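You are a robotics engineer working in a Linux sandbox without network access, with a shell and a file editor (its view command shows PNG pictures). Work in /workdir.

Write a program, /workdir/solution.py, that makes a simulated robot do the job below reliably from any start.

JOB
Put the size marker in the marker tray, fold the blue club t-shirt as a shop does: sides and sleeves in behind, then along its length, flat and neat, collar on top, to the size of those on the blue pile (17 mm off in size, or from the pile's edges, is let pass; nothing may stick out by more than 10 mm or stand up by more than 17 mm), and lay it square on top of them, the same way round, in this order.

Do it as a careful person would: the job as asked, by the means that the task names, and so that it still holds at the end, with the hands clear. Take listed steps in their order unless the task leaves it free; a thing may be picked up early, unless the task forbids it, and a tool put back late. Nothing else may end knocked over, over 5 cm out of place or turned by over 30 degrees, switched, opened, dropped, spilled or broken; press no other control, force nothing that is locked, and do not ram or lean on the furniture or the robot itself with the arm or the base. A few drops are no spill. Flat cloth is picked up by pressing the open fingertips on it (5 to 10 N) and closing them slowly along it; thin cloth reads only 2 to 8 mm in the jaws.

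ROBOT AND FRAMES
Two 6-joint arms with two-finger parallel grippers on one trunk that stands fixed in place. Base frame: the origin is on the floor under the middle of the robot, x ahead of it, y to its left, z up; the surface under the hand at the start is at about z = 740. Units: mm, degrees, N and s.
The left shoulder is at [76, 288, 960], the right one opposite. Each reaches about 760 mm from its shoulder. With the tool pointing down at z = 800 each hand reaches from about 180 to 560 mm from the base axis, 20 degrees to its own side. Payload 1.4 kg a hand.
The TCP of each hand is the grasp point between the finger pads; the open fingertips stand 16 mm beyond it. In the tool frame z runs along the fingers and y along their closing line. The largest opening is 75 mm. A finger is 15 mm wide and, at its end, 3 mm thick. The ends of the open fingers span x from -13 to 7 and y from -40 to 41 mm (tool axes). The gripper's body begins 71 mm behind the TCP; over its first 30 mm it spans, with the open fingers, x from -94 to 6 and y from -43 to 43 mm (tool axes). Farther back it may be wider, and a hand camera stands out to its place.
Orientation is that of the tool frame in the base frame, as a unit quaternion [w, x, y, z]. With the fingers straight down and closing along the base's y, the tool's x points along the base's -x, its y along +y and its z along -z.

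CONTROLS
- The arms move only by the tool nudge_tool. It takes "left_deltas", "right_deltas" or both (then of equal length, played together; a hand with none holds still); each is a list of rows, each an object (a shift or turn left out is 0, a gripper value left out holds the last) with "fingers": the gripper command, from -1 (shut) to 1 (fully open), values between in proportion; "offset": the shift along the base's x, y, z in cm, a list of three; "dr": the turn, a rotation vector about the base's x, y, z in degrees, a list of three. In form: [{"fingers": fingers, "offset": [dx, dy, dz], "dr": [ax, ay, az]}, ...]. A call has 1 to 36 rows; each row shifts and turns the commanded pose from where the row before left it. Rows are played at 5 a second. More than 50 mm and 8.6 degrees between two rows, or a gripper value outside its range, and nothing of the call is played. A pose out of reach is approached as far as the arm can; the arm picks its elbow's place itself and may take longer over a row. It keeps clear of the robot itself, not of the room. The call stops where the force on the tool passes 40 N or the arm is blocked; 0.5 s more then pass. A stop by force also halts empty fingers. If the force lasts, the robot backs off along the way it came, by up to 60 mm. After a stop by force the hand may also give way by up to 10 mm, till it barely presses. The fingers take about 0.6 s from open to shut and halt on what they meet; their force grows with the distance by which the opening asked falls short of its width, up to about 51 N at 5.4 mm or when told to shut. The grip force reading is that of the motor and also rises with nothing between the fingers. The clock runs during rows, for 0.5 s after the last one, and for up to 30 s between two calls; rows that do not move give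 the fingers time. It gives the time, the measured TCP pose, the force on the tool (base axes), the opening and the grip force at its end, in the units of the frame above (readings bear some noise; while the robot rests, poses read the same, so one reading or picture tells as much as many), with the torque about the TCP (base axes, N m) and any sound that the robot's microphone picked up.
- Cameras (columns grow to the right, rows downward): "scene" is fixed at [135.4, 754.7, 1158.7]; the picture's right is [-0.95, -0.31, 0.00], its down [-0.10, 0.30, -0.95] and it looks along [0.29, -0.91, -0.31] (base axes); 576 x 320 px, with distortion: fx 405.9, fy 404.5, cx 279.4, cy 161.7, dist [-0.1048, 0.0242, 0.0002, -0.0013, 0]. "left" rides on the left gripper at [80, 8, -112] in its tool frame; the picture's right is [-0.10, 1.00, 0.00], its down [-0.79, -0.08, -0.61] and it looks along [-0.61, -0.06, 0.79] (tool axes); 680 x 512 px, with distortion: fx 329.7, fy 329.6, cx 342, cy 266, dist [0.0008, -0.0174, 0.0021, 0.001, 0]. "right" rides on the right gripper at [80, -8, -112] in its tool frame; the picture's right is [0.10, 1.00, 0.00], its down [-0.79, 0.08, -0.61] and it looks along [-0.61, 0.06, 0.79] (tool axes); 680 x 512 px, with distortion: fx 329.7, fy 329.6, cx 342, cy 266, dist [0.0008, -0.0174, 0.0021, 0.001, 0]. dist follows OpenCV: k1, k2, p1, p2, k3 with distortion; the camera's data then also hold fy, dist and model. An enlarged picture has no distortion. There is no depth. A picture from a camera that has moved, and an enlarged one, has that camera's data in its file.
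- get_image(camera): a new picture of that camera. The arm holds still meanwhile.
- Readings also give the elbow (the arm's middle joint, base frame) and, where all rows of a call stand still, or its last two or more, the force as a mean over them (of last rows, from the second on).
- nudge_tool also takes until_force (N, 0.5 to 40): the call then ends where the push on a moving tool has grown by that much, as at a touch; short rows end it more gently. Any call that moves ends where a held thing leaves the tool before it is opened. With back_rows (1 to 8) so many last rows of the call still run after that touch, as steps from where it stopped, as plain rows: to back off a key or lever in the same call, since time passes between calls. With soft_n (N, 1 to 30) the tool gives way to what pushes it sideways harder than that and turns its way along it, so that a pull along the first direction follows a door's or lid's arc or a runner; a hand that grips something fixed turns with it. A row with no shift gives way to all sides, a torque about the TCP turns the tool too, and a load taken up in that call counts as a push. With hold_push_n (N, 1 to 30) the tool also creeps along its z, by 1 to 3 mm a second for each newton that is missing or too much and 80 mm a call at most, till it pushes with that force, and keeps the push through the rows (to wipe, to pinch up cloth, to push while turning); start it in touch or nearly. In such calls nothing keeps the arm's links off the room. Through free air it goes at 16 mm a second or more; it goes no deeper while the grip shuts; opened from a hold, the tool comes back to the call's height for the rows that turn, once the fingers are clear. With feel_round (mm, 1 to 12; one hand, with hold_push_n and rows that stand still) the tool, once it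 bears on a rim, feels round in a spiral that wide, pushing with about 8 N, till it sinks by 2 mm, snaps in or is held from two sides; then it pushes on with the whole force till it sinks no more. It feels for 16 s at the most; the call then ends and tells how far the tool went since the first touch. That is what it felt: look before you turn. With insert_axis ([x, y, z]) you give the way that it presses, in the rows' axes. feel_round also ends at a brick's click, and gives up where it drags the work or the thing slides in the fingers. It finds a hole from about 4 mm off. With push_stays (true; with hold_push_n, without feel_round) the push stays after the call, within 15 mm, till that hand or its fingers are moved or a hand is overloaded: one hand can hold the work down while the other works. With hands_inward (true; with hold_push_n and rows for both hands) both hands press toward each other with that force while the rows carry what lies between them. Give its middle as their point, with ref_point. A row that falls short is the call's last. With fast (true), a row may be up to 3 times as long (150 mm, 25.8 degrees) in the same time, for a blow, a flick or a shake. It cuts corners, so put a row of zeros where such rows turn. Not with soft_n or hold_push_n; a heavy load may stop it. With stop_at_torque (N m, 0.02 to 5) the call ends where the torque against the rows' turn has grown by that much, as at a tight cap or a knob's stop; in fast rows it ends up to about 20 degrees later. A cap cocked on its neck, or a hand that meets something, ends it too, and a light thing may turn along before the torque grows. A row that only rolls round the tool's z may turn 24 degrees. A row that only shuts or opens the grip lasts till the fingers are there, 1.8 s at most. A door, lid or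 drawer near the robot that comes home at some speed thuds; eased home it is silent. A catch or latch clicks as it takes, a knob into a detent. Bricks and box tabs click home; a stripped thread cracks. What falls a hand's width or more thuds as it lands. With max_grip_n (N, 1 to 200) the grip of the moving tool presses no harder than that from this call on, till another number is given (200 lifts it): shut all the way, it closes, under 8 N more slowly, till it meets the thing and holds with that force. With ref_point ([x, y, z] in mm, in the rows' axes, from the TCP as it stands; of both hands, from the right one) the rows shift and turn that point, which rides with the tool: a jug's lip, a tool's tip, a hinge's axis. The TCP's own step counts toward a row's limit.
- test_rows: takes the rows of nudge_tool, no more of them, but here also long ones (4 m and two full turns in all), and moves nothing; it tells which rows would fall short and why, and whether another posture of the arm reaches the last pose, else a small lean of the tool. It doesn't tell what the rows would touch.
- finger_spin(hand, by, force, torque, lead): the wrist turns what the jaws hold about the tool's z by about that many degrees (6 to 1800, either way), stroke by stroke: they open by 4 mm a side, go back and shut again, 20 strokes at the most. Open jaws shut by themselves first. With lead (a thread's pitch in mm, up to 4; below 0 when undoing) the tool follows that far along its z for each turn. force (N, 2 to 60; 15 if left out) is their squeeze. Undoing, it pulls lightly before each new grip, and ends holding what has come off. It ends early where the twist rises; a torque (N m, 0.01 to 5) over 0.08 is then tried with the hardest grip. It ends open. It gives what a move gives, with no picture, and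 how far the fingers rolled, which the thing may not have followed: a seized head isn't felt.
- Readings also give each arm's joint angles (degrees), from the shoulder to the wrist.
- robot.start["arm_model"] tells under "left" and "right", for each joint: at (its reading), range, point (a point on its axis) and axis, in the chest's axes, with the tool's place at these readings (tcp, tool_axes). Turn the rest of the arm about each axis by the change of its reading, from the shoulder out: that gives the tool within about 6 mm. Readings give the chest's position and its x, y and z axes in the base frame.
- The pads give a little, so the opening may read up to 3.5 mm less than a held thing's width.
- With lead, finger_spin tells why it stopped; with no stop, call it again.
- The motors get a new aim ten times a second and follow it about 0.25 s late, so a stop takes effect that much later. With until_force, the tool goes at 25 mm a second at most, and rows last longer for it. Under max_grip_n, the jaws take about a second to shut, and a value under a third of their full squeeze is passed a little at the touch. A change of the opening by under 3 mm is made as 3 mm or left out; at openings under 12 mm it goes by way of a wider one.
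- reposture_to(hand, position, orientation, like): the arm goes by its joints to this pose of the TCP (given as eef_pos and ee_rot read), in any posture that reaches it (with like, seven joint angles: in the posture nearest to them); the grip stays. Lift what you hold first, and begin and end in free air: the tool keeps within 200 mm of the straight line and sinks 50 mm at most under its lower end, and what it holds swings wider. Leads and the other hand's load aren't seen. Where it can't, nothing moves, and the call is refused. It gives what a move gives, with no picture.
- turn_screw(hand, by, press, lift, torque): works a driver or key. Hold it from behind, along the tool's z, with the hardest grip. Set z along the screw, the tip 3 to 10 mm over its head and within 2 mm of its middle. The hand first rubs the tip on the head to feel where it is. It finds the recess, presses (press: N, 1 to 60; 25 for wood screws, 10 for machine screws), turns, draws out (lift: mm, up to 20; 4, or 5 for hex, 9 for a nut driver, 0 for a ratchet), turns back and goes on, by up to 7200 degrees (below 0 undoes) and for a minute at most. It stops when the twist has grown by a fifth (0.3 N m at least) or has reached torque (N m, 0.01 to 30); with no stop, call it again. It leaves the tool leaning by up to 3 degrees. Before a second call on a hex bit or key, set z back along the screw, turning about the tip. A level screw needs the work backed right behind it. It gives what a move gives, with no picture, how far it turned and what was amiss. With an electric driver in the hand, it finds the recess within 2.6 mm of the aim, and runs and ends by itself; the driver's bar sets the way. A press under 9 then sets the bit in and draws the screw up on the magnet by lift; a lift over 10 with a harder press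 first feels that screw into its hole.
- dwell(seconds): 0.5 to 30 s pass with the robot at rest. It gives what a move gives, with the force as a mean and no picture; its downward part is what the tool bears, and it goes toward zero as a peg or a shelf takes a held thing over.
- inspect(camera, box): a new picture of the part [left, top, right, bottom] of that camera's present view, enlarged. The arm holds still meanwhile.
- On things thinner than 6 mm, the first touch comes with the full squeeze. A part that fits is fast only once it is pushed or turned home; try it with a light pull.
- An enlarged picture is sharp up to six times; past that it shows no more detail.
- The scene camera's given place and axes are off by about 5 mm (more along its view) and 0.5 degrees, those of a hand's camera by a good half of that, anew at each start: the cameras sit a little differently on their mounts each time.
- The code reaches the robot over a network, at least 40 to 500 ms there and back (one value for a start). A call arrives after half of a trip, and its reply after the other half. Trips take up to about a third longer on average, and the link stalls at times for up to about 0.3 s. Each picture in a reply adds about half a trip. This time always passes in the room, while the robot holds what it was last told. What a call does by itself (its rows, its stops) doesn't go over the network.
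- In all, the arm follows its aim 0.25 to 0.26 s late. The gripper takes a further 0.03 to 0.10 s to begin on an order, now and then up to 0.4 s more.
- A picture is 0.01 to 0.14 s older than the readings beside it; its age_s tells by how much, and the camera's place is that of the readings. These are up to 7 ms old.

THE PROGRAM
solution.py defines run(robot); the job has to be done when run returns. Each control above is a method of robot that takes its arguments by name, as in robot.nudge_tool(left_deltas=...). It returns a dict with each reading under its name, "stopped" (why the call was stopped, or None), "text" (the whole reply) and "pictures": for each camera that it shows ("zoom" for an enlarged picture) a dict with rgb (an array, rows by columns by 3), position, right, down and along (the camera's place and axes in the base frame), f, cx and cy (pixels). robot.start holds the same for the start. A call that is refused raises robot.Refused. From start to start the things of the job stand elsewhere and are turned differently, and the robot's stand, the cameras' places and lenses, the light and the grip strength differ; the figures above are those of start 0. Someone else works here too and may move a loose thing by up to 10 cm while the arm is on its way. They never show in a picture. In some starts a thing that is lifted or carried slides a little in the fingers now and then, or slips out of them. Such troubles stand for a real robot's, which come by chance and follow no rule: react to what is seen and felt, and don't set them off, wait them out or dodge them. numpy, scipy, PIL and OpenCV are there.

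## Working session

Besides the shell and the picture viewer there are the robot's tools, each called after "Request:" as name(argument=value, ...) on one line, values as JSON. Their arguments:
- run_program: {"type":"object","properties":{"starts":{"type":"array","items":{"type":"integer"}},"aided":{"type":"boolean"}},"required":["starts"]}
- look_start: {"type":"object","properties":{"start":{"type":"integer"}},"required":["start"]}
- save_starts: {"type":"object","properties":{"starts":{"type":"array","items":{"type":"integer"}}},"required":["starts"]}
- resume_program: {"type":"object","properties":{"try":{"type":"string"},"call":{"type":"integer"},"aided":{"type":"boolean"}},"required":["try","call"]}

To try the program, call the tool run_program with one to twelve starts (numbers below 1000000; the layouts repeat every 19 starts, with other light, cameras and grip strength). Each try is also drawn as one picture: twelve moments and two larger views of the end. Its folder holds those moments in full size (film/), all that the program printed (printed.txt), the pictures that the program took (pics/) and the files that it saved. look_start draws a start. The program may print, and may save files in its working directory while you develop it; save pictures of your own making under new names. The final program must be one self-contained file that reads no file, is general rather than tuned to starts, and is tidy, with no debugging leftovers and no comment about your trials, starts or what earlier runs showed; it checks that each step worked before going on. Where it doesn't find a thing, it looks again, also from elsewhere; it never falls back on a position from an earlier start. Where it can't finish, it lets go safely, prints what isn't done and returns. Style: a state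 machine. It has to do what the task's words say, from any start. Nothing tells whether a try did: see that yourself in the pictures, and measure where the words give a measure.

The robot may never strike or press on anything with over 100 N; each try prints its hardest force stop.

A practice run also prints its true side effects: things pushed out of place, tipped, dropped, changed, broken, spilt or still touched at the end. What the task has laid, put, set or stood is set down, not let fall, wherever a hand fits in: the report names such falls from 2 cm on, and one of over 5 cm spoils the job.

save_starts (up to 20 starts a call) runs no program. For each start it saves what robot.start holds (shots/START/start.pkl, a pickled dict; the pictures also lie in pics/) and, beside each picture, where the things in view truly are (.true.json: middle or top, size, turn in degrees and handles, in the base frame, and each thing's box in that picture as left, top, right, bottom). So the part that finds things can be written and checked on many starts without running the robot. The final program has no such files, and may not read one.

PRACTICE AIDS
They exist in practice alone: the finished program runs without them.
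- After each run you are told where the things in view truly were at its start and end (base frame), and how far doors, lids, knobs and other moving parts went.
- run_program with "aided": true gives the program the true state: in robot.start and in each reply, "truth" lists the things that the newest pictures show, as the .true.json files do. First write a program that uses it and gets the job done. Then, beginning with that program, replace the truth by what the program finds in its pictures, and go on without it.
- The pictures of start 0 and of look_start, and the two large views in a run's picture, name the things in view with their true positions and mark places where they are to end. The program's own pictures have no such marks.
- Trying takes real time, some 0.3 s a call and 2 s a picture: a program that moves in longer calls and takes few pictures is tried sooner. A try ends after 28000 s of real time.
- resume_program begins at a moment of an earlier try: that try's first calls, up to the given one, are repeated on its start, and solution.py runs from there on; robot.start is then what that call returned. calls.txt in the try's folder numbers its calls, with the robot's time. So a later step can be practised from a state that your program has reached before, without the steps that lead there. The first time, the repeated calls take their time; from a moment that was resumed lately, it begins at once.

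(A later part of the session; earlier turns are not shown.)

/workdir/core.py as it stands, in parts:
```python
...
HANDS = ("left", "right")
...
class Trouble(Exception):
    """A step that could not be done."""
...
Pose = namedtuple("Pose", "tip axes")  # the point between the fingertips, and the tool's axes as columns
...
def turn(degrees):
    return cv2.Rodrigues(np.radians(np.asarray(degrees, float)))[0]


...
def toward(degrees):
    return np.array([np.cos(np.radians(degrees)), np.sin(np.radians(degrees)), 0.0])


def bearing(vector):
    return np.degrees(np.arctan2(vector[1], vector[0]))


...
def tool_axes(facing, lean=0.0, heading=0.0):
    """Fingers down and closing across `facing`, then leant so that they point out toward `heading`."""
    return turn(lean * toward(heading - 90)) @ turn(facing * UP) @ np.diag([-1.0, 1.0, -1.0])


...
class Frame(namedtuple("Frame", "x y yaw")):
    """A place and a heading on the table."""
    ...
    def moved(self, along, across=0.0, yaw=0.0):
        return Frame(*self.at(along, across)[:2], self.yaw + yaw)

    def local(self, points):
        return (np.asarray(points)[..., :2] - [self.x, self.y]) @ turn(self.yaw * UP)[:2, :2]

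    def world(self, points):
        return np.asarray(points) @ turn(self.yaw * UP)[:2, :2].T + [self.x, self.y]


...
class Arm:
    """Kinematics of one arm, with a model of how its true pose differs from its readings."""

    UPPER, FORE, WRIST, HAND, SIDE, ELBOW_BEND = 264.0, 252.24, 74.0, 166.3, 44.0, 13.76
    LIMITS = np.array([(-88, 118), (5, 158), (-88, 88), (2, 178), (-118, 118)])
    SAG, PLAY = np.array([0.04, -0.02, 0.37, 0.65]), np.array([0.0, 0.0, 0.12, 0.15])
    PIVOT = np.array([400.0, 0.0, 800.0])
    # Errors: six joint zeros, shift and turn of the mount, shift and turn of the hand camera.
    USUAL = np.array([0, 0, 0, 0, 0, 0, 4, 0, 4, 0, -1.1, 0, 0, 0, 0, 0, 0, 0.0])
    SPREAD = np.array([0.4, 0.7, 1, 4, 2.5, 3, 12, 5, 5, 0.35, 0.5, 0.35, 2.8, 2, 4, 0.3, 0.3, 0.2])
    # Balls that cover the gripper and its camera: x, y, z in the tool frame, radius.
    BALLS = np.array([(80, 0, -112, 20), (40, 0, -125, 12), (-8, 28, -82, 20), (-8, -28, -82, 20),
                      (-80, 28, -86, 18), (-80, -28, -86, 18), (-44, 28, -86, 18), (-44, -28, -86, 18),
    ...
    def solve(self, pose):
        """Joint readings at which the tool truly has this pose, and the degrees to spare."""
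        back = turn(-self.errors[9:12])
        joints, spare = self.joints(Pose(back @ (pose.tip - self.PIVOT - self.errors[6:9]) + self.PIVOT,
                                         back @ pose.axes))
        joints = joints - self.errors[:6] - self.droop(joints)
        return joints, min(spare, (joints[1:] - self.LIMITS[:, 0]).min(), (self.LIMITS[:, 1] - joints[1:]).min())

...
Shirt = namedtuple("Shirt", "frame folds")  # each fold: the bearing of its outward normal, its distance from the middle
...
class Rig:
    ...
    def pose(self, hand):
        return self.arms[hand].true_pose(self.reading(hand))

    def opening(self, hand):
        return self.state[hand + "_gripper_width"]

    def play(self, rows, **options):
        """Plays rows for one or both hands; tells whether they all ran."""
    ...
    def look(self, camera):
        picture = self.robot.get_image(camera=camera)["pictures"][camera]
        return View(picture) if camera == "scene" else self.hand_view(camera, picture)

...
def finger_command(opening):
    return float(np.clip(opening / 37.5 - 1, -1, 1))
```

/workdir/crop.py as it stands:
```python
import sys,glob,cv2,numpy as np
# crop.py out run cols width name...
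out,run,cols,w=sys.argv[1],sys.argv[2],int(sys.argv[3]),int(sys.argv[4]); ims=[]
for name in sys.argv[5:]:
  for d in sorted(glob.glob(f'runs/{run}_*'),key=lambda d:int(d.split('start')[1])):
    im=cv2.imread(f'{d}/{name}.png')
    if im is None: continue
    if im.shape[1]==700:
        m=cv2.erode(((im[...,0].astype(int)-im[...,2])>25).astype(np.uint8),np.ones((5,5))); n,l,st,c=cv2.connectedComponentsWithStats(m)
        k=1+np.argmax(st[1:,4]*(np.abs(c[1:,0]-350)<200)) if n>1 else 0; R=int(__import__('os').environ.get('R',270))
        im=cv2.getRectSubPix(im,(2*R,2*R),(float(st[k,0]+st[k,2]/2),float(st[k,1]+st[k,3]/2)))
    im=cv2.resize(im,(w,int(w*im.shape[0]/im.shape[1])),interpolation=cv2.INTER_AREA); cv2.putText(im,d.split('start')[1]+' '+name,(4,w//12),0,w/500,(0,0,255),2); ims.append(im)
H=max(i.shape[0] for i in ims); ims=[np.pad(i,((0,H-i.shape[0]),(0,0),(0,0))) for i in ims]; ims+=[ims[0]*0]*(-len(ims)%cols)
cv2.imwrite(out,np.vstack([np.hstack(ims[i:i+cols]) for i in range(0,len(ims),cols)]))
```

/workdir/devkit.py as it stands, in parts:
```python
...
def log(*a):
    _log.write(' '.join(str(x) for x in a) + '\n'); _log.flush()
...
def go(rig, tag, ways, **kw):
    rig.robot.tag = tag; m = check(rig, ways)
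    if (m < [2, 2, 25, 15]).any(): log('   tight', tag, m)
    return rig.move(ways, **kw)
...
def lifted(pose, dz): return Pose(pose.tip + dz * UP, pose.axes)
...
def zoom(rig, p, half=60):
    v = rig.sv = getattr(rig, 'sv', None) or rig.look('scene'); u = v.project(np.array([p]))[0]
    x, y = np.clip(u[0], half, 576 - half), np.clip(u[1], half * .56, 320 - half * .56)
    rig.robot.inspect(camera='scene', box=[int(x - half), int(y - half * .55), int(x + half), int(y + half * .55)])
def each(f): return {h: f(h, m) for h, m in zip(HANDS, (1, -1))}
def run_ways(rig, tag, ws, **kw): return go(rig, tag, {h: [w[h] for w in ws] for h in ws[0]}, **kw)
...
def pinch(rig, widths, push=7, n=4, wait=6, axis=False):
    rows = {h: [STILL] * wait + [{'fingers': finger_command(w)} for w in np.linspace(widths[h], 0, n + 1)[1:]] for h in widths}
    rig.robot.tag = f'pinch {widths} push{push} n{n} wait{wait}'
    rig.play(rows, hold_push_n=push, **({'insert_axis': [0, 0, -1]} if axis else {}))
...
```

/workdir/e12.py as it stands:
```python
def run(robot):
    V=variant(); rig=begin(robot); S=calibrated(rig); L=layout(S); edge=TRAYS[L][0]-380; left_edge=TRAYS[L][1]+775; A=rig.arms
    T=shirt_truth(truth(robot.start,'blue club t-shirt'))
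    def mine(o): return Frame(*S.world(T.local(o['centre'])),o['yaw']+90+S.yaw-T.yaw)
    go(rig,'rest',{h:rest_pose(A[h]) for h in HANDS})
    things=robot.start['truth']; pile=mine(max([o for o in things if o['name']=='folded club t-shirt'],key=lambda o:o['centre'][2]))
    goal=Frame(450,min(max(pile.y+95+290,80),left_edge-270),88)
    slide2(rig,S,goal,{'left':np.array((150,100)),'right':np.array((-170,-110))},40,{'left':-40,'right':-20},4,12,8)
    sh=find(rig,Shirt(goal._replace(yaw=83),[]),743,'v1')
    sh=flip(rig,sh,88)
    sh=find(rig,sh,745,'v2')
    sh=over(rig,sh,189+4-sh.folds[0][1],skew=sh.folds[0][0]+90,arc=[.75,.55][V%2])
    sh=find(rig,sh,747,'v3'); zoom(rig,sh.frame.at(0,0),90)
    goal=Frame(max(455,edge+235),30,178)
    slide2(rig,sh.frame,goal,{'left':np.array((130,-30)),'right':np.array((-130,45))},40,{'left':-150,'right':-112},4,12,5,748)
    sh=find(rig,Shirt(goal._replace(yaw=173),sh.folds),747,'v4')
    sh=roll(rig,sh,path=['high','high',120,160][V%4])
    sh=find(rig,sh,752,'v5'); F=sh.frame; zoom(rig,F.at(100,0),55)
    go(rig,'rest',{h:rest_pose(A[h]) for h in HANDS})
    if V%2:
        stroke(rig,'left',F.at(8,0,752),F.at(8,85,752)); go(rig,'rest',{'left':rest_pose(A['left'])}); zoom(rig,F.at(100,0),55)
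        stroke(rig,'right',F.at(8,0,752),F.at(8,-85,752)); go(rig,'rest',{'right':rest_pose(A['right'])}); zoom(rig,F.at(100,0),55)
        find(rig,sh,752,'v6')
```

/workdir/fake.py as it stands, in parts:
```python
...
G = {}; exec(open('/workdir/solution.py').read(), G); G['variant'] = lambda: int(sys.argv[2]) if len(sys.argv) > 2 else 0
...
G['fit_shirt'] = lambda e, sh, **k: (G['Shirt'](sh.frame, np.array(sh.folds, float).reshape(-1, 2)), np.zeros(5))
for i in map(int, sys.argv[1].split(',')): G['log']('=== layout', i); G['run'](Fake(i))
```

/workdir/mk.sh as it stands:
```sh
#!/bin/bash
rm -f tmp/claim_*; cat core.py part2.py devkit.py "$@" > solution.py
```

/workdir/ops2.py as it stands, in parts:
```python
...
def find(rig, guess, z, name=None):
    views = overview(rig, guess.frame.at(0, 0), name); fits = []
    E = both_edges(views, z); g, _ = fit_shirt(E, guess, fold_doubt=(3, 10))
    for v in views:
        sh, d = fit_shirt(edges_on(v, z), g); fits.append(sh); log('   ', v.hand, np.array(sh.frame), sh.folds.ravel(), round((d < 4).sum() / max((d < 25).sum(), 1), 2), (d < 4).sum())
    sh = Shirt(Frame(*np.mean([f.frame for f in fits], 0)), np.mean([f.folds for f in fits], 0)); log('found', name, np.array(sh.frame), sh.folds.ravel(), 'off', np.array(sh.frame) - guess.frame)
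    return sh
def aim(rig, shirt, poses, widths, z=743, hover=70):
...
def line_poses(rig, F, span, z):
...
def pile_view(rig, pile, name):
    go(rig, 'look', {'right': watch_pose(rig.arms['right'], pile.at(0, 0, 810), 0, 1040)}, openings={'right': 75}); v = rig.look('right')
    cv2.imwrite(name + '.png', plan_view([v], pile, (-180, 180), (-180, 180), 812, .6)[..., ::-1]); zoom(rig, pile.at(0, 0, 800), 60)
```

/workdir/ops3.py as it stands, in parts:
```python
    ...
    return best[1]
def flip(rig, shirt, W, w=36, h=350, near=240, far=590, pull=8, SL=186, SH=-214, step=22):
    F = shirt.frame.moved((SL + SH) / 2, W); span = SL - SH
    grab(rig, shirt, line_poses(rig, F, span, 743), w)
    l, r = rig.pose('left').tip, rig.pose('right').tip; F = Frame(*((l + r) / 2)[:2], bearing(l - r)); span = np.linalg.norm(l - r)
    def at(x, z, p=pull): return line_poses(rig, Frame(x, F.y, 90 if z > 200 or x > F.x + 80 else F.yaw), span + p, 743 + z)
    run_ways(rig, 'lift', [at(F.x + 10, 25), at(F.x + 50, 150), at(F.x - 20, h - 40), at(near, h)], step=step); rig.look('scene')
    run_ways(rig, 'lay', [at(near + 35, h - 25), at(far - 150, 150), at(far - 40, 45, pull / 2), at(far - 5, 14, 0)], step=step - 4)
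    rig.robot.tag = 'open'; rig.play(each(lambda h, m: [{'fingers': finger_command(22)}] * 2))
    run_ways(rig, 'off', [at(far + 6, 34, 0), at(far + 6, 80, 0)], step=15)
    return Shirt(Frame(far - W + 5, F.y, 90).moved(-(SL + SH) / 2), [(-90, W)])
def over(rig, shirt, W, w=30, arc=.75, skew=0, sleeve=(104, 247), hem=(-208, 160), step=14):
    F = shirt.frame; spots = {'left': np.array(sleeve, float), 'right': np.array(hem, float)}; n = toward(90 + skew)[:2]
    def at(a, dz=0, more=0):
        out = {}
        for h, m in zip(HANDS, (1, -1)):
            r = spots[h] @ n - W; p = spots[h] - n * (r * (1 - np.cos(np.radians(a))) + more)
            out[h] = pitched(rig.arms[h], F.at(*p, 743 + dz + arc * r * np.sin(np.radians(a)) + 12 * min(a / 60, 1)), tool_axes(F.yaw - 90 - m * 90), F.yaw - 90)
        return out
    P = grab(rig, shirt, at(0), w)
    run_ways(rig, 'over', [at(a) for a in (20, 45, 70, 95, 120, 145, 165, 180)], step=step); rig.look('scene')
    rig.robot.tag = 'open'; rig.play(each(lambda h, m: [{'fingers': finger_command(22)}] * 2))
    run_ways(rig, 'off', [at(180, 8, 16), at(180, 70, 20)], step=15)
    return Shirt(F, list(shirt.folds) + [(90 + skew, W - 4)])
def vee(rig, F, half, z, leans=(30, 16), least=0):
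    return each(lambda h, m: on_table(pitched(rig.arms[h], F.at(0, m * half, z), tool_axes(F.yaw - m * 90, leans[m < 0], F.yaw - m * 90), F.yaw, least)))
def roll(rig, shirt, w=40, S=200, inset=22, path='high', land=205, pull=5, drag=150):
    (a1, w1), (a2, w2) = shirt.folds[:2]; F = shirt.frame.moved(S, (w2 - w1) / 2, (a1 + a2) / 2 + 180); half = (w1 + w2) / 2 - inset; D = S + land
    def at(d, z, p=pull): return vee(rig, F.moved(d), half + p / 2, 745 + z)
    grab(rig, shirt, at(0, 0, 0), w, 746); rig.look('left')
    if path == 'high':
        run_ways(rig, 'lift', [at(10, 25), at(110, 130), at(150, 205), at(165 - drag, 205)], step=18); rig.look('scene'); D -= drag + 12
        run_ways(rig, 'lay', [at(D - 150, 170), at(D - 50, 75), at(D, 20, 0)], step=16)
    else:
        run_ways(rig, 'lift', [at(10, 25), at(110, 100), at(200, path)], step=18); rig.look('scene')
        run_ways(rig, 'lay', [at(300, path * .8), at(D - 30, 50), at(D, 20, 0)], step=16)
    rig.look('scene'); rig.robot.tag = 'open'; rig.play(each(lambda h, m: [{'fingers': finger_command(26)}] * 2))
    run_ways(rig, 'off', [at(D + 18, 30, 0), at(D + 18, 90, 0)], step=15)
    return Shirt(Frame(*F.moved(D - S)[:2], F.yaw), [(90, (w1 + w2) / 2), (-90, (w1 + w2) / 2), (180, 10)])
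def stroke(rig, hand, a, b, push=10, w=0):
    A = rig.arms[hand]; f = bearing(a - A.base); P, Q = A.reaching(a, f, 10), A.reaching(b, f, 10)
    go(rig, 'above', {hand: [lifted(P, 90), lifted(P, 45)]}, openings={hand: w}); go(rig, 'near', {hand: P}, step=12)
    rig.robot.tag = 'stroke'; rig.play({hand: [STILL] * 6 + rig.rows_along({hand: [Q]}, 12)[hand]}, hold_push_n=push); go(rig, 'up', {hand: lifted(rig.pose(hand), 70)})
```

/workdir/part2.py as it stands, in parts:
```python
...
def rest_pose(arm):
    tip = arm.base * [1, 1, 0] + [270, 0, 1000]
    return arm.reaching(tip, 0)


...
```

View /workdir/runs/014_start17/film.png

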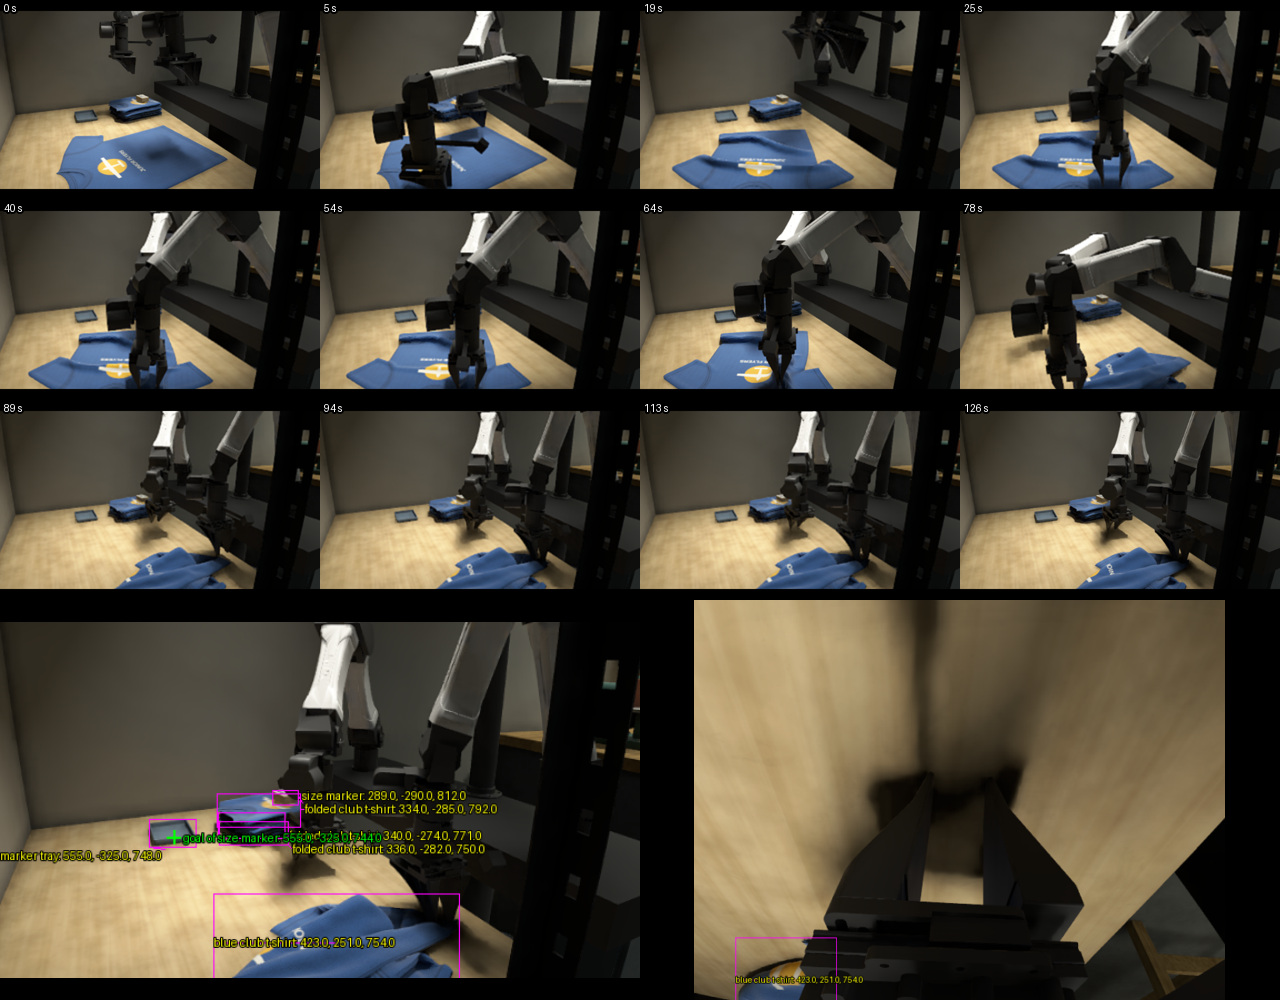

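```bash
cd /workdir && sed -i 's/(-88, 118), (5, 158), (-88, 88)/(-88, 118), (5, 146), (-88, 88)/' core.py && python3 - <<'E'
s=open('ops3.py').read()
i=s.index('def flip'); j=s.index('def over')
s=s[:i]+'''def nip(rig, widths, push=7):
    pinch(rig, widths, push, 3, 6)
    if rig.state['stopped']: rig.robot.tag='reclose'; rig.play({h: [{'fingers': -1}] for h in widths})
def grab(rig, shirt, P, w, z=743, push=7, least=1.3):
    W = {h: w for h in P}
    for k in range(2):
        aim(rig, shirt, P, W, z); nip(rig, W, push)
        if min(rig.opening(h) for h in P) > least: return True
        log('MISSED'); go(rig, 'letgo', {h: [lifted(rig.pose(h), z) for z in (6, 10, 14, 30)] for h in P}, openings=W)
    raise Trouble('missed')
def flip(rig, shirt, W, w=36, near=212, far=605, pull=8, SL=186, SH=-214, step=22, kind=0):
    F = shirt.frame.moved((SL + SH) / 2, W); span = SL - SH; h = W + 260
    grab(rig, shirt, line_poses(rig, F, span, 743), w)
    l, r = rig.pose('left').tip, rig.pose('right').tip; F = Frame(*((l + r) / 2)[:2], bearing(l - r)); span = np.linalg.norm(l - r)
    def at(x, z, p=pull): return line_poses(rig, Frame(x, F.y, 90 if z > 200 or x > F.x + 80 else F.yaw), span + p, 743 + z)
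    run_ways(rig, 'lift', [at(F.x + 5, 25), at(F.x - 10, 150), at(near + 20, h - 70), at(near, h), at(near, h - 12)], step=step); rig.look('scene')
    first = [[at(near + 30, h - 24), at(near + 130, h - 70)], [at(near + 130, h - 70)], [at(near + 60, h - 34), at(near + 180, h - 90)]][kind]
    run_ways(rig, 'lay', first + [at(far - 110, 135), at(far - 35, 48, pull / 2), at(far, 14, 0)], step=[20, 40, 20][kind])
    rig.robot.tag = 'open'; rig.play(each(lambda h, m: [{'fingers': finger_command(22)}] * 2))
    run_ways(rig, 'off', [at(far + 4, 34, 0), at(far, 80, 0)], step=15)
    return Shirt(Frame(far - W + 28, F.y, 90).moved(-(SL + SH) / 2), [(-90, W - 14)])
'''+s[j:]
i=s.index('def roll'); j=s.index('def stroke')
s=s[:i]+'''def true_shirt(rig):
    rig.look('scene'); o = rig.robot.seen['blue club t-shirt']; return rig.mine(np.array(o['own_corners'])), rig.mine(np.array(o['neck']))
def roll(rig, shirt, w=36, S=200, inset=22, land=200, pull=5, drag=150, h=205):
    (a1, w1), (a2, w2) = shirt.folds[:2]; F = shirt.frame.moved(S, (w2 - w1) / 2, (a1 + a2) / 2 + 180); half = (w1 + w2) / 2 - inset; D = S + land - drag - 12
    def at(d, z, p=pull): return vee(rig, F.moved(d), half + p / 2, 745 + z)
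    grab(rig, shirt, at(0, 0, 0), w, 746)
    run_ways(rig, 'lift', [at(10, 25), at(110, 130), at(150, h), at(150 - drag, h)], step=18); rig.look('scene')
    run_ways(rig, 'lay', [at(D - 150, h - 35), at(D - 50, 80)], step=16); rig.look('left'); rig.look('right')
    hem = F.local(true_shirt(rig)[0][:2]).mean(0); log('hem', hem, D); D = hem[0] - 226 + land
    run_ways(rig, 'lay', [at(D - 12, 40), at(D, 18, 0)], step=12)
    rig.robot.tag = 'open'; rig.play(each(lambda h, m: [{'fingers': finger_command(26)}] * 2))
    run_ways(rig, 'off', [at(D + 18, 28, 0), at(D + 18, 90, 0)], step=15)
    return Shirt(Frame(*F.moved(D - S + 14)[:2], F.yaw), [(90, (w1 + w2) / 2), (-90, (w1 + w2) / 2), (180, 0)])
def held(rig, F, half, z, pitch, vees, kind):
    out = {}
    for h, m in zip(HANDS, (1, -1)):
        best = (-999, None)
        for more in np.arange(0, 60, 3.):
            v, t = vees[m < 0] + more * (m > 0) * .8, pitch + more * (.35 if m > 0 else 1)
            P = Pose(F.at(0, m * half, z), turn(t * toward(F.yaw - 90)) @ tool_axes(F.yaw + (0 if kind == 'side' else m * 90), v, F.yaw - m * 90)); s = rig.arms[h].solve(P)[1]
            best = max(best, (s, P), key=lambda i: i[0])
            if s > 5: break
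        out[h] = best[1]
    return out
def bring(rig, shirt, pile, kind='side', w=30, S=183, out=6, pull=4, vees=(20, 14)):
    (a1, w1), (a2, w2), (a3, w3) = shirt.folds; F = shirt.frame.moved(S, (w1 - w2) / 2, (a1 + a2) / 2); half = (w1 + w2) / 2 + out - w / 2; L = S + w3
    def at(G, d, z, t, v=vees, p=pull): return held(rig, G.moved(d), half + p / 2, z, t, v, kind)
    grab(rig, shirt, at(F, 0, 747, 0, p=0), w, 752); up = (vees[0], 0); end = S - 113
    run_ways(rig, 'lift', [at(F, -5, 780, 5), at(F, -50, 880, 22), at(F, -120, 802 + L + 30, 35)], step=18); rig.look('scene')
    run_ways(rig, 'over', [at(pile, -122, 802 + L + 30, 35, up), at(pile, -122, 802 + L + 8, 35, up)], step=18); rig.look('scene')
    run_ways(rig, 'lay', [at(pile, -95, 802 + L - 6, 35, up), at(pile, -30, 802 + L - 40, 30, up), at(pile, end - 35, 895, 15, up), at(pile, end - 8, 845, 5, up), at(pile, end, 820, 0, up, 0)], step=14); rig.look('scene')
    rig.robot.tag = 'open'; rig.play(each(lambda h, m: [{'fingers': finger_command(24)}] * 2))
    run_ways(rig, 'off', [at(pile, end, 835, 0, up, 16), at(pile, end, 900, 0, up, 24)], step=15)
'''+s[j:]
open('ops3.py','w').write(s)
s=open('e12.py').read()
s=s.replace("sh=flip(rig,sh,88)","rig.mine=lambda p: S.world(T.local(p))\n    sh=flip(rig,sh,104,kind=V%3)").replace("sh=find(rig,sh,745,'v2')","sh=find(rig,sh,747,'v2')")
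s=s.replace("189+4-sh.folds[0][1]","182+12-sh.folds[0][1]").replace("sh=find(rig,sh,747,'v3')","sh=find(rig,sh,749,'v3')").replace("747,'v4'","749,'v4'")
s=s.replace("{'left':np.array((130,-30)),'right':np.array((-130,45))}","{'left':np.array((150,-30)),'right':np.array((-110,45))}")
i=s.index("    sh=roll(")
s=s[:i]+'''    sh=roll(rig,sh)
    c,n=true_shirt(rig); log('neck',sh.frame.local(n)); sh=Shirt(sh.frame.moved(*(sh.frame.local(n)-[211,0])),sh.folds)
    sh=find(rig,sh,756,'v5'); F=sh.frame; zoom(rig,F.at(100,0),55)
    bring(rig,sh,pile,**[dict(),dict(w=40),dict(S=172),dict(w=24,out=4)][V%4])
    go(rig,'rest',{'left':rest_pose(A['left'])}); pile_view(rig,pile,'v6')
'''
open('e13.py','w').write(s)
s=open('fake.py').read()
s=s.replace("for i in map(","G['true_shirt'] = lambda rig: (np.array([[520, 60.], [520, 0]]), np.array([510, 30.]))\nfor i in map(")
open('fake.py','w').write(s)
E
./mk.sh ops2.py ops3.py e13.py && python3 fake.py 0,3,4,7,9,12,14,15,17,18 1 && grep -E "===|tight|check" tmp/dry/log.txt | tr '\n' ' ' | sed 's/===/\n/g; s/  */ /g'
```

```text
 layout 0 check [ 11.7 10.5 199.6 68.8] tight lift [-17.2 -0.9 209.6 92. ] tight above [ 1.8 0.8 139.7 185.5] check [ 17.4 10.1 134.4 46.6] 
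 layout 3 check [ 12.7 10.2 176.6 40.1] tight lift [ 5.8 -0.8 209.6 93.7] tight above [ -1.9 -0.1 137.6 170.7] check [ 15.9 12.3 134.3 46.6] 
 layout 4 tight above [ 0.6 14.6 229.3 94.6] check [ 11.4 10.4 237. 91.8] tight lift [-16. -1.5 209.6 90.4] tight above [ -1.2 -2.1 138.8 186.5] check [ 15.5 10.3 134.4 51.3] 
 layout 7 check [ 10.4 10.5 199.7 49.6] tight lift [-54.2 -1.9 2.1 96.8] tight lay [ 0.8 6.1 167.4 166.2] tight above [ -0.3 3.2 128. 138.6] check [ 17. 12.1 134.9 46.6] 
 layout 9 check [ 12.9 10.6 191.8 54.5] tight lift [ 6.1 -0.8 209.6 93.4] tight above [ -2.2 2.2 137.6 170.7] check [ 15.7 13.7 134.3 46.6] 
 layout 12 check [ 10.9 13.2 232.6 100.8] tight lift [-16.7 -1.2 209.6 91. ] tight above [ 0.1 -1.5 139.2 185.7] check [ 16.4 10.4 134.4 46.6] 
 layout 14 check [ 13.3 12.1 244.7 110.1] tight lift [-15.4 -1.7 209.6 90. ] tight above [ -2.4 2. 138.8 191.6] check [ 14.8 10.7 134.4 51.3] tight lay [-53.2 22.6 70.6 85. ] tight off [-49.2 10.2 154.8 86.4] 
 layout 15 check [ 16. 12.1 239.8 91.7] tight lift [-15.4 -1.7 209.6 90. ] tight above [ -2.4 2. 138.8 191.6] check [ 14.9 12. 134.4 46.6] tight over [ 5.1 14. 8.8 143.7] tight lay [ 5.5 20. 15. 122.4] 
 layout 17 tight above [ -0.2 14.8 217.9 60.9] check [ 11.1 11.5 227.3 56.3] tight lift [-17. -1.1 209.6 91.5] tight above [ 1. 0.2 139.6 186.3] check [ 16.9 10.9 134.4 46.6] tight over [ 8.7 15.6 17. 143.6] tight lay [ 10.8 21.6 23.3 128.8] 
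 layout 18 tight above [ -1.1 14.9 206.1 52.2] check [ 11. 10.2 216.3 45.5] tight lift [-17. -1.1 209.6 91.4] tight above [ 0.8 0.9 139.6 187.3] check [ 16.8 10.9 134.4 46.6] tight over [ 14.4 17.5 18.5 144.6] tight lay [ 5.3 23.6 21.2 131. ] 
```

```bash
cd /workdir && sed -i 's/near=212, far=605/near=242, far=622/; s/90 if z > 200 or x > F.x + 80 else F.yaw/87 if z > 200 or x > F.x + 80 else F.yaw/; s/Frame(far - W + 28, F.y, 90)/Frame(far - W + 28, F.y, 87)/' ops3.py && sed -i "s/'left':np.array((150,-30))/'left':np.array((150,10))/; s/{'left':-150,'right':-112}/{'left':-130,'right':-112}/" e13.py && ./mk.sh ops2.py ops3.py e13.py && python3 fake.py 0,3,4,7,9,12,14,15,17,18 1 && grep -E "===|tight|check" tmp/dry/log.txt | tr '\n' ' ' | sed 's/===/\n/g; s/  */ /g'
```

```text
 layout 0 check [ 11.7 10.5 199.6 68.8] tight above [ 4.3 1.8 140.6 184.3] check [ 19.8 13.4 128.3 61.7] 
 layout 3 check [ 12.7 10.2 176.6 40.1] tight lift [ 6.3 1.5 209.6 93.7] tight above [ -1.2 2.6 136.2 168.9] check [ 17.3 10.3 128.3 61.7] 
 layout 4 tight above [ 0.6 14.6 229.3 94.6] check [ 11.4 10.4 237. 91.8] tight above [ 1.6 1.5 139.4 189.1] check [ 17.9 10. 126.9 66.4] 
 layout 7 check [ 10.4 10.5 199.7 49.6] tight lift [ -4.6 -0.9 114.9 96.8] tight above [ 0.4 6.3 104.6 129.9] check [ 18.4 10.4 128.3 61.7] 
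 layout 9 check [ 12.9 10.6 191.8 54.5] tight lift [ 6.3 1.6 209.6 93.4] tight above [ -1.5 0.8 137.9 171.9] check [ 17.2 11.1 128.3 61.7] 
 layout 12 check [ 10.9 13.2 232.6 100.8] tight above [ 2.8 1.2 139.7 187.1] check [ 18.8 10.5 128.3 61.7] 
 layout 14 check [ 13.3 12.1 244.7 110.1] tight above [ 0.5 0. 139.1 188.9] check [ 17.3 10.5 126.9 66.4] tight lay [-53.2 22.6 70.6 85. ] tight off [-49.2 10.2 154.8 86.4] 
 layout 15 check [ 16. 12.1 239.8 91.7] tight above [ 0.5 0. 139.1 188.9] check [ 17.4 10.6 128.3 61.7] tight over [ 5.1 14. 8.8 143.7] tight lay [ 5.5 20. 15. 122.4] 
 layout 17 tight above [ -0.2 14.8 217.9 60.9] check [ 11.1 11.5 227.3 56.3] check [ 19.3 11. 128.3 61.7] tight over [ 8.7 15.6 17. 143.6] tight lay [ 10.8 21.6 23.3 128.8] 
 layout 18 tight above [ -1.1 14.9 206.1 52.2] check [ 11. 10.2 216.3 45.5] tight above [ 3.4 -2.7 139.7 182.2] check [ 19.2 10.6 128.3 61.7] tight over [ 14.4 17.5 18.5 144.6] tight lay [ 5.3 23.6 21.2 131. ] 
```

Request:
run_program(starts=[0,3,4,2,9,12,17,18], aided=true)

```text
start 0: the program crashed; ended at 175 s after 88 calls; force stops 0; side effects: none; picture: runs/015_start0/film.png
truly, at the start (base frame, mm): size marker middle [284.0, -279.0, 812.0], turned -88.0 degrees; tray top [555.0, -275.0, 744.0], turned -90.0 degrees; blue club t-shirt middle [505.0, 131.0, 742.0], its own corners (two of the hem, then the upper outer ends) [[273.0, 297.0, 742.0], [274.0, -36.0, 742.0], [621.0, -121.0, 743.0], [619.0, 384.0, 743.0]], the middle of its top edge [708.0, 132.0, 742.0], 100% lying open; folded club t-shirt middle [330.0, -278.0, 792.0], turned -88.0 degrees; folded club t-shirt middle [337.0, -271.0, 771.0], turned -87.0 degrees; folded club t-shirt middle [331.0, -279.0, 750.0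], turned -90.0 degrees; marker tray middle [555.0, -275.0, 748.0], turned -90.0 degrees
truly, at the end (base frame, mm): size marker middle [284.0, -279.0, 812.0], turned -88.0 degrees; tray top [555.0, -275.0, 744.0], turned -90.0 degrees; blue club t-shirt middle [414.0, -17.0, 754.0], its own corners (two of the hem, then the upper outer ends) [[531.0, -15.0, 747.0], [510.0, -123.0, 751.0], [325.0, -130.0, 748.0], [419.0, 73.0, 752.0]], the middle of its top edge [526.0, -27.0, 755.0], 31% lying open; marker tray middle [555.0, -275.0, 748.0], turned -90.0 degrees; folded club t-shirt middle [337.0, -271.0, 771.0], turned -87.0 degrees; folded club t-shirt middle [330.0, -278.0, 792.0], turned -88.0 degrees; folded club t-shirt middle [331.0, -279.0, 750.0], turned -90.0 degrees
Traceback (most recent call last):
  File "solution.py", line 895, in run
    bring(rig,sh,pile,**[dict(),dict(w=40),dict(S=172),dict(w=24,out=4)][V%4])
    ~~~~~^^^^^^^^^^^^^^^^^^^^^^^^^^^^^^^^^^^^^^^^^^^^^^^^^^^^^^^^^^^^^^^^^^^^^
  File "solution.py", line 865, in bring
    grab(rig, shirt, at(F, 0, 747, 0, p=0), w, 752); up = (vees[0], 0); end = S - 113
    ~~~~^^^^^^^^^^^^^^^^^^^^^^^^^^^^^^^^^^^^^^^^^^^
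  File "solution.py", line 811, in grab
    raise Trouble('missed')
<run_path>.Trouble: missed

start 3: the program ran to its end; ended at 185 s after 92 calls; force stops 0; side effects: none; picture: runs/015_start3/film.png
truly, at the start (base frame, mm): size marker middle [292.0, -254.0, 812.0], turned -92.0 degrees; tray top [555.0, -325.0, 744.0], turned -90.0 degrees; blue club t-shirt middle [484.0, 123.0, 742.0], its own corners (two of the hem, then the upper outer ends) [[275.0, 318.0, 742.0], [234.0, -13.0, 742.0], [566.0, -141.0, 743.0], [629.0, 359.0, 743.0]], the middle of its top edge [685.0, 98.0, 742.0], 100% lying open; folded club t-shirt middle [337.0, -256.0, 792.0], turned -92.0 degrees; folded club t-shirt middle [343.0, -252.0, 771.0], turned -90.0 degrees; folded club t-shirt middle [337.0, -260.0, 750.0], turned -93.0 degrees; marker tray middle [555.0, -325.0, 748.0], turned -90.0 degrees
truly, at the end (base frame, mm): tray top [555.0, -325.0, 744.0], turned -90.0 degrees; blue club t-shirt middle [329.0, -252.0, 820.0], its own corners (two of the hem, then the upper outer ends) [[435.0, -213.0, 809.0], [440.0, -325.0, 805.0], [295.0, -351.0, 807.0], [324.0, -202.0, 812.0]], the middle of its top edge [432.0, -252.0, 809.0], 29% lying open; folded club t-shirt middle [337.0, -256.0, 792.0], turned -92.0 degrees; folded club t-shirt middle [343.0, -252.0, 771.0], turned -90.0 degrees; folded club t-shirt middle [337.0, -260.0, 750.0], turned -93.0 degrees

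start 4: the program ran to its end; ended at 195 s after 85 calls; force stops 0; side effects: none; picture: runs/015_start4/film.png
truly, at the start (base frame, mm): size marker middle [328.0, -300.0, 812.0], turned -87.0 degrees; tray top [605.0, -375.0, 744.0], turned -90.0 degrees; blue club t-shirt middle [513.0, 96.0, 742.0], its own corners (two of the hem, then the upper outer ends) [[259.0, 225.0, 742.0], [309.0, -104.0, 742.0], [665.0, -136.0, 743.0], [588.0, 363.0, 743.0]], the middle of its top edge [714.0, 127.0, 742.0], 100% lying open; folded club t-shirt middle [373.0, -299.0, 792.0], turned -87.0 degrees; folded club t-shirt middle [381.0, -291.0, 771.0], turned -86.0 degrees; folded club t-shirt middle [376.0, -300.0, 750.0], turned -89.0 degrees; marker tray middle [605.0, -375.0, 748.0], turned -90.0 degrees
truly, at the end (base frame, mm): tray top [605.0, -375.0, 744.0], turned -90.0 degrees; blue club t-shirt middle [322.0, -265.0, 799.0], its own corners (two of the hem, then the upper outer ends) [[296.0, -161.0, 747.0], [309.0, -170.0, 757.0], [364.0, -370.0, 811.0], [351.0, -234.0, 803.0]], the middle of its top edge [474.0, -267.0, 804.0], 40% lying open; folded club t-shirt middle [373.0, -299.0, 792.0], turned -87.0 degrees; folded club t-shirt middle [381.0, -291.0, 771.0], turned -86.0 degrees; folded club t-shirt middle [376.0, -300.0, 750.0], turned -89.0 degrees

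start 2: the program crashed; ended at 152 s after 81 calls; force stops 0; side effects: cs tee is still touched; picture: runs/015_start2/film.png
truly, at the start (base frame, mm): size marker middle [253.0, -257.0, 812.0], turned -92.0 degrees; tray top [505.0, -275.0, 744.0], turned -90.0 degrees; blue club t-shirt middle [412.0, 132.0, 742.0], its own corners (two of the hem, then the upper outer ends) [[180.0, 298.0, 742.0], [181.0, -35.0, 742.0], [528.0, -120.0, 743.0], [526.0, 385.0, 743.0]], the middle of its top edge [615.0, 133.0, 742.0], 100% lying open; folded club t-shirt middle [299.0, -260.0, 792.0], turned -92.0 degrees; folded club t-shirt middle [304.0, -256.0, 771.0], turned -91.0 degrees; folded club t-shirt middle [298.0, -264.0, 750.0], turned -94.0 degrees; marker tray middle [505.0, -275.0, 748.0], turned -90.0 degrees
truly, at the end (base frame, mm): size marker middle [253.0, -257.0, 812.0], turned -92.0 degrees; tray top [505.0, -275.0, 744.0], turned -90.0 degrees; blue club t-shirt middle [433.0, 5.0, 753.0], its own corners (two of the hem, then the upper outer ends) [[543.0, 15.0, 747.0], [538.0, -68.0, 754.0], [351.0, -152.0, 742.0], [465.0, 33.0, 749.0]], the middle of its top edge [546.0, -14.0, 749.0], 32% lying open; marker tray middle [505.0, -275.0, 748.0], turned -90.0 degrees; folded club t-shirt middle [304.0, -256.0, 771.0], turned -91.0 degrees; folded club t-shirt middle [299.0, -260.0, 792.0], turned -92.0 degrees; folded club t-shirt middle [298.0, -264.0, 750.0], turned -94.0 degrees
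Traceback (most recent call last):
  File "solution.py", line 895, in run
    bring(rig,sh,pile,**[dict(),dict(w=40),dict(S=172),dict(w=24,out=4)][V%4])
    ~~~~~^^^^^^^^^^^^^^^^^^^^^^^^^^^^^^^^^^^^^^^^^^^^^^^^^^^^^^^^^^^^^^^^^^^^^
  File "solution.py", line 865, in bring
    grab(rig, shirt, at(F, 0, 747, 0, p=0), w, 752); up = (vees[0], 0); end = S - 113
    ~~~~^^^^^^^^^^^^^^^^^^^^^^^^^^^^^^^^^^^^^^^^^^^
  File "solution.py", line 811, in grab
    raise Trouble('missed')
<run_path>.Trouble: missed

start 9: the program crashed; ended at 130 s after 61 calls; force stops 0; side effects: none; picture: runs/015_start9/film.png
truly, at the start (base frame, mm): size marker middle [297.0, -262.0, 812.0], turned -86.0 degrees; tray top [555.0, -325.0, 744.0], turned -90.0 degrees; blue club t-shirt middle [500.0, 104.0, 742.0], its own corners (two of the hem, then the upper outer ends) [[292.0, 299.0, 742.0], [249.0, -31.0, 742.0], [581.0, -161.0, 743.0], [647.0, 339.0, 743.0]], the middle of its top edge [701.0, 78.0, 742.0], 100% lying open; folded club t-shirt middle [342.0, -259.0, 792.0], turned -85.0 degrees; folded club t-shirt middle [349.0, -250.0, 771.0], turned -84.0 degrees; folded club t-shirt middle [344.0, -258.0, 750.0], turned -87.0 degrees; marker tray middle [555.0, -325.0, 748.0], turned -90.0 degrees
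truly, at the end (base frame, mm): size marker middle [297.0, -262.0, 812.0], turned -86.0 degrees; tray top [555.0, -325.0, 744.0], turned -90.0 degrees; blue club t-shirt middle [459.0, -18.0, 748.0], its own corners (two of the hem, then the upper outer ends) [[681.0, -11.0, 748.0], [674.0, -112.0, 763.0], [356.0, 7.0, 777.0], [338.0, -63.0, 746.0]], the middle of its top edge [270.0, 0.0, 760.0], 51% lying open; folded club t-shirt middle [349.0, -250.0, 771.0], turned -84.0 degrees; folded club t-shirt middle [342.0, -259.0, 792.0], turned -85.0 degrees; folded club t-shirt middle [344.0, -258.0, 750.0], turned -87.0 degrees; marker tray middle [555.0, -325.0, 748.0], turned -90.0 degrees
Traceback (most recent call last):
  File "solution.py", line 892, in run
    sh=roll(rig,sh)
  File "solution.py", line 843, in roll
    grab(rig, shirt, at(0, 0, 0), w, 746)
    ~~~~^^^^^^^^^^^^^^^^^^^^^^^^^^^^^^^^^
  File "solution.py", line 811, in grab
    raise Trouble('missed')
<run_path>.Trouble: missed

start 12: the program ran to its end; ended at 221 s after 92 calls; force stops 0; side effects: none; picture: runs/015_start12/film.png
truly, at the start (base frame, mm): size marker middle [303.0, -279.0, 812.0], turned -105.0 degrees; tray top [555.0, -325.0, 744.0], turned -90.0 degrees; blue club t-shirt middle [525.0, 110.0, 742.0], its own corners (two of the hem, then the upper outer ends) [[274.0, 245.0, 742.0], [317.0, -86.0, 742.0], [672.0, -126.0, 743.0], [606.0, 375.0, 743.0]], the middle of its top edge [726.0, 136.0, 742.0], 100% lying open; folded club t-shirt middle [346.0, -291.0, 792.0], turned -105.0 degrees; folded club t-shirt middle [352.0, -293.0, 771.0], turned -104.0 degrees; folded club t-shirt middle [344.0, -296.0, 750.0], turned -106.0 degrees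; marker tray middle [555.0, -325.0, 748.0], turned -90.0 degrees
truly, at the end (base frame, mm): tray top [555.0, -325.0, 744.0], turned -90.0 degrees; blue club t-shirt middle [336.0, -263.0, 826.0], its own corners (two of the hem, then the upper outer ends) [[452.0, -272.0, 810.0], [426.0, -383.0, 807.0], [308.0, -310.0, 831.0], [330.0, -268.0, 830.0]], the middle of its top edge [386.0, -254.0, 842.0], 28% lying open; folded club t-shirt middle [346.0, -291.0, 792.0], turned -105.0 degrees; folded club t-shirt middle [352.0, -293.0, 771.0], turned -104.0 degrees; folded club t-shirt middle [344.0, -296.0, 750.0], turned -106.0 degrees

start 17: the program ran to its end; ended at 197 s after 84 calls; force stops 0; side effects: none; picture: runs/015_start17/film.png
truly, at the start (base frame, mm): size marker middle [289.0, -290.0, 812.0], turned -82.0 degrees; tray top [555.0, -325.0, 744.0], turned -90.0 degrees; blue club t-shirt middle [470.0, 109.0, 742.0], its own corners (two of the hem, then the upper outer ends) [[211.0, 228.0, 742.0], [274.0, -98.0, 742.0], [631.0, -117.0, 743.0], [534.0, 378.0, 743.0]], the middle of its top edge [669.0, 148.0, 742.0], 100% lying open; folded club t-shirt middle [334.0, -285.0, 792.0], turned -82.0 degrees; folded club t-shirt middle [340.0, -274.0, 771.0], turned -81.0 degrees; folded club t-shirt middle [336.0, -282.0, 750.0], turned -84.0 degrees; marker tray middle [555.0, -325.0, 748.0], turned -90.0 degrees
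truly, at the end (base frame, mm): tray top [555.0, -325.0, 744.0], turned -90.0 degrees; blue club t-shirt middle [311.0, -310.0, 816.0], its own corners (two of the hem, then the upper outer ends) [[328.0, -389.0, 772.0], [400.0, -351.0, 806.0], [344.0, -412.0, 772.0], [271.0, -192.0, 749.0]], the middle of its top edge [422.0, -233.0, 804.0], 31% lying open; folded club t-shirt middle [334.0, -285.0, 792.0], turned -82.0 degrees; folded club t-shirt middle [340.0, -274.0, 771.0], turned -81.0 degrees; folded club t-shirt middle [336.0, -282.0, 750.0], turned -84.0 degrees

start 18: the program ran to its end; ended at 199 s after 92 calls; force stops 0; side effects: none; picture: runs/015_start18/film.png
truly, at the start (base frame, mm): size marker middle [301.0, -294.0, 812.0], turned -78.0 degrees; tray top [555.0, -325.0, 744.0], turned -90.0 degrees; blue club t-shirt middle [471.0, 100.0, 742.0], its own corners (two of the hem, then the upper outer ends) [[226.0, 246.0, 742.0], [255.0, -86.0, 742.0], [608.0, -141.0, 743.0], [563.0, 362.0, 743.0]], the middle of its top edge [673.0, 118.0, 742.0], 100% lying open; folded club t-shirt middle [346.0, -286.0, 792.0], turned -78.0 degrees; folded club t-shirt middle [351.0, -275.0, 771.0], turned -77.0 degrees; folded club t-shirt middle [348.0, -282.0, 750.0], turned -80.0 degrees; marker tray middle [555.0, -325.0, 748.0], turned -90.0 degrees
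truly, at the end (base frame, mm): size marker middle [301.0, -294.0, 812.0], turned -78.0 degrees; tray top [555.0, -325.0, 744.0], turned -90.0 degrees; blue club t-shirt middle [306.0, -265.0, 813.0], its own corners (two of the hem, then the upper outer ends) [[380.0, -181.0, 795.0], [245.0, -203.0, 748.0], [345.0, -412.0, 742.0], [325.0, -241.0, 819.0]], the middle of its top edge [435.0, -256.0, 804.0], 33% lying open; folded club t-shirt middle [346.0, -286.0, 792.0], turned -78.0 degrees; folded club t-shirt middle [352.0, -275.0, 771.0], turned -77.0 degrees; folded club t-shirt middle [348.0, -282.0, 750.0], turned -80.0 degrees
```

```bash
cd /workdir && R=270 python3 crop.py tmp/s.png 015 8 245 v2 v3 v4 v5 v6 2>/dev/null; for s in 0 2 3 4 9 12 17 18; do echo "$s $(grep VARIANT runs/015_start$s/log.txt) $(awk '/truth/{match($0,/top_z=[0-9]+/); t=substr($0,RSTART+6,3)} /^found/{printf "%s:%s ",$2,t} /pinch/{for(i=1;i<=NF;i++) if($i ~ /^w[0-9]/) printf "%s ",$i}' runs/015_start$s/log.txt)"; done
```

```text
0 VARIANT 2 v1:747 w4.0 w3.1 v2:771 w2.5 w2.5 v3:777 v4:789 w0.0 w3.1 w2.0 w3.2 v5:791 w0.0 w0.0 w0.0 w0.0 
2 VARIANT 3 v1:747 w2.8 w3.0 v2:770 w2.5 w2.5 v3:779 v4:780 w2.8 w3.5 v5:788 w2.1 w0.0 w1.6 w0.0 
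3 VARIANT 1 v1:747 w3.8 w3.8 v2:770 w2.6 w3.5 v3:776 v4:776 w1.0 w1.9 w2.2 w2.6 v5:791 w4.8 w4.2 
4 VARIANT 6 v1:747 w3.8 w4.1 v2:769 w2.3 w3.2 v3:777 v4:776 w2.9 w1.7 v5:780 w3.5 w4.1 
9 VARIANT 5 v1:747 w3.8 w4.1 v2:770 w2.9 w2.3 v3:772 v4:777 w0.0 w3.5 w0.0 w0.0 
12 VARIANT 7 v1:749 w3.5 w4.3 v2:770 w2.7 w2.4 v3:776 v4:776 w3.8 w0.0 w3.5 w2.4 v5:797 w7.6 w1.6 
17 VARIANT 0 v1:748 w3.5 w4.3 v2:771 w2.7 w2.7 v3:774 v4:769 w3.5 w4.7 v5:786 w3.5 w3.9 
18 VARIANT 4 v1:748 w3.5 w4.2 v2:770 w0.4 w2.4 w2.2 w2.2 v3:773 v4:772 w4.0 w1.8 v5:785 w3.1 w1.8 
```

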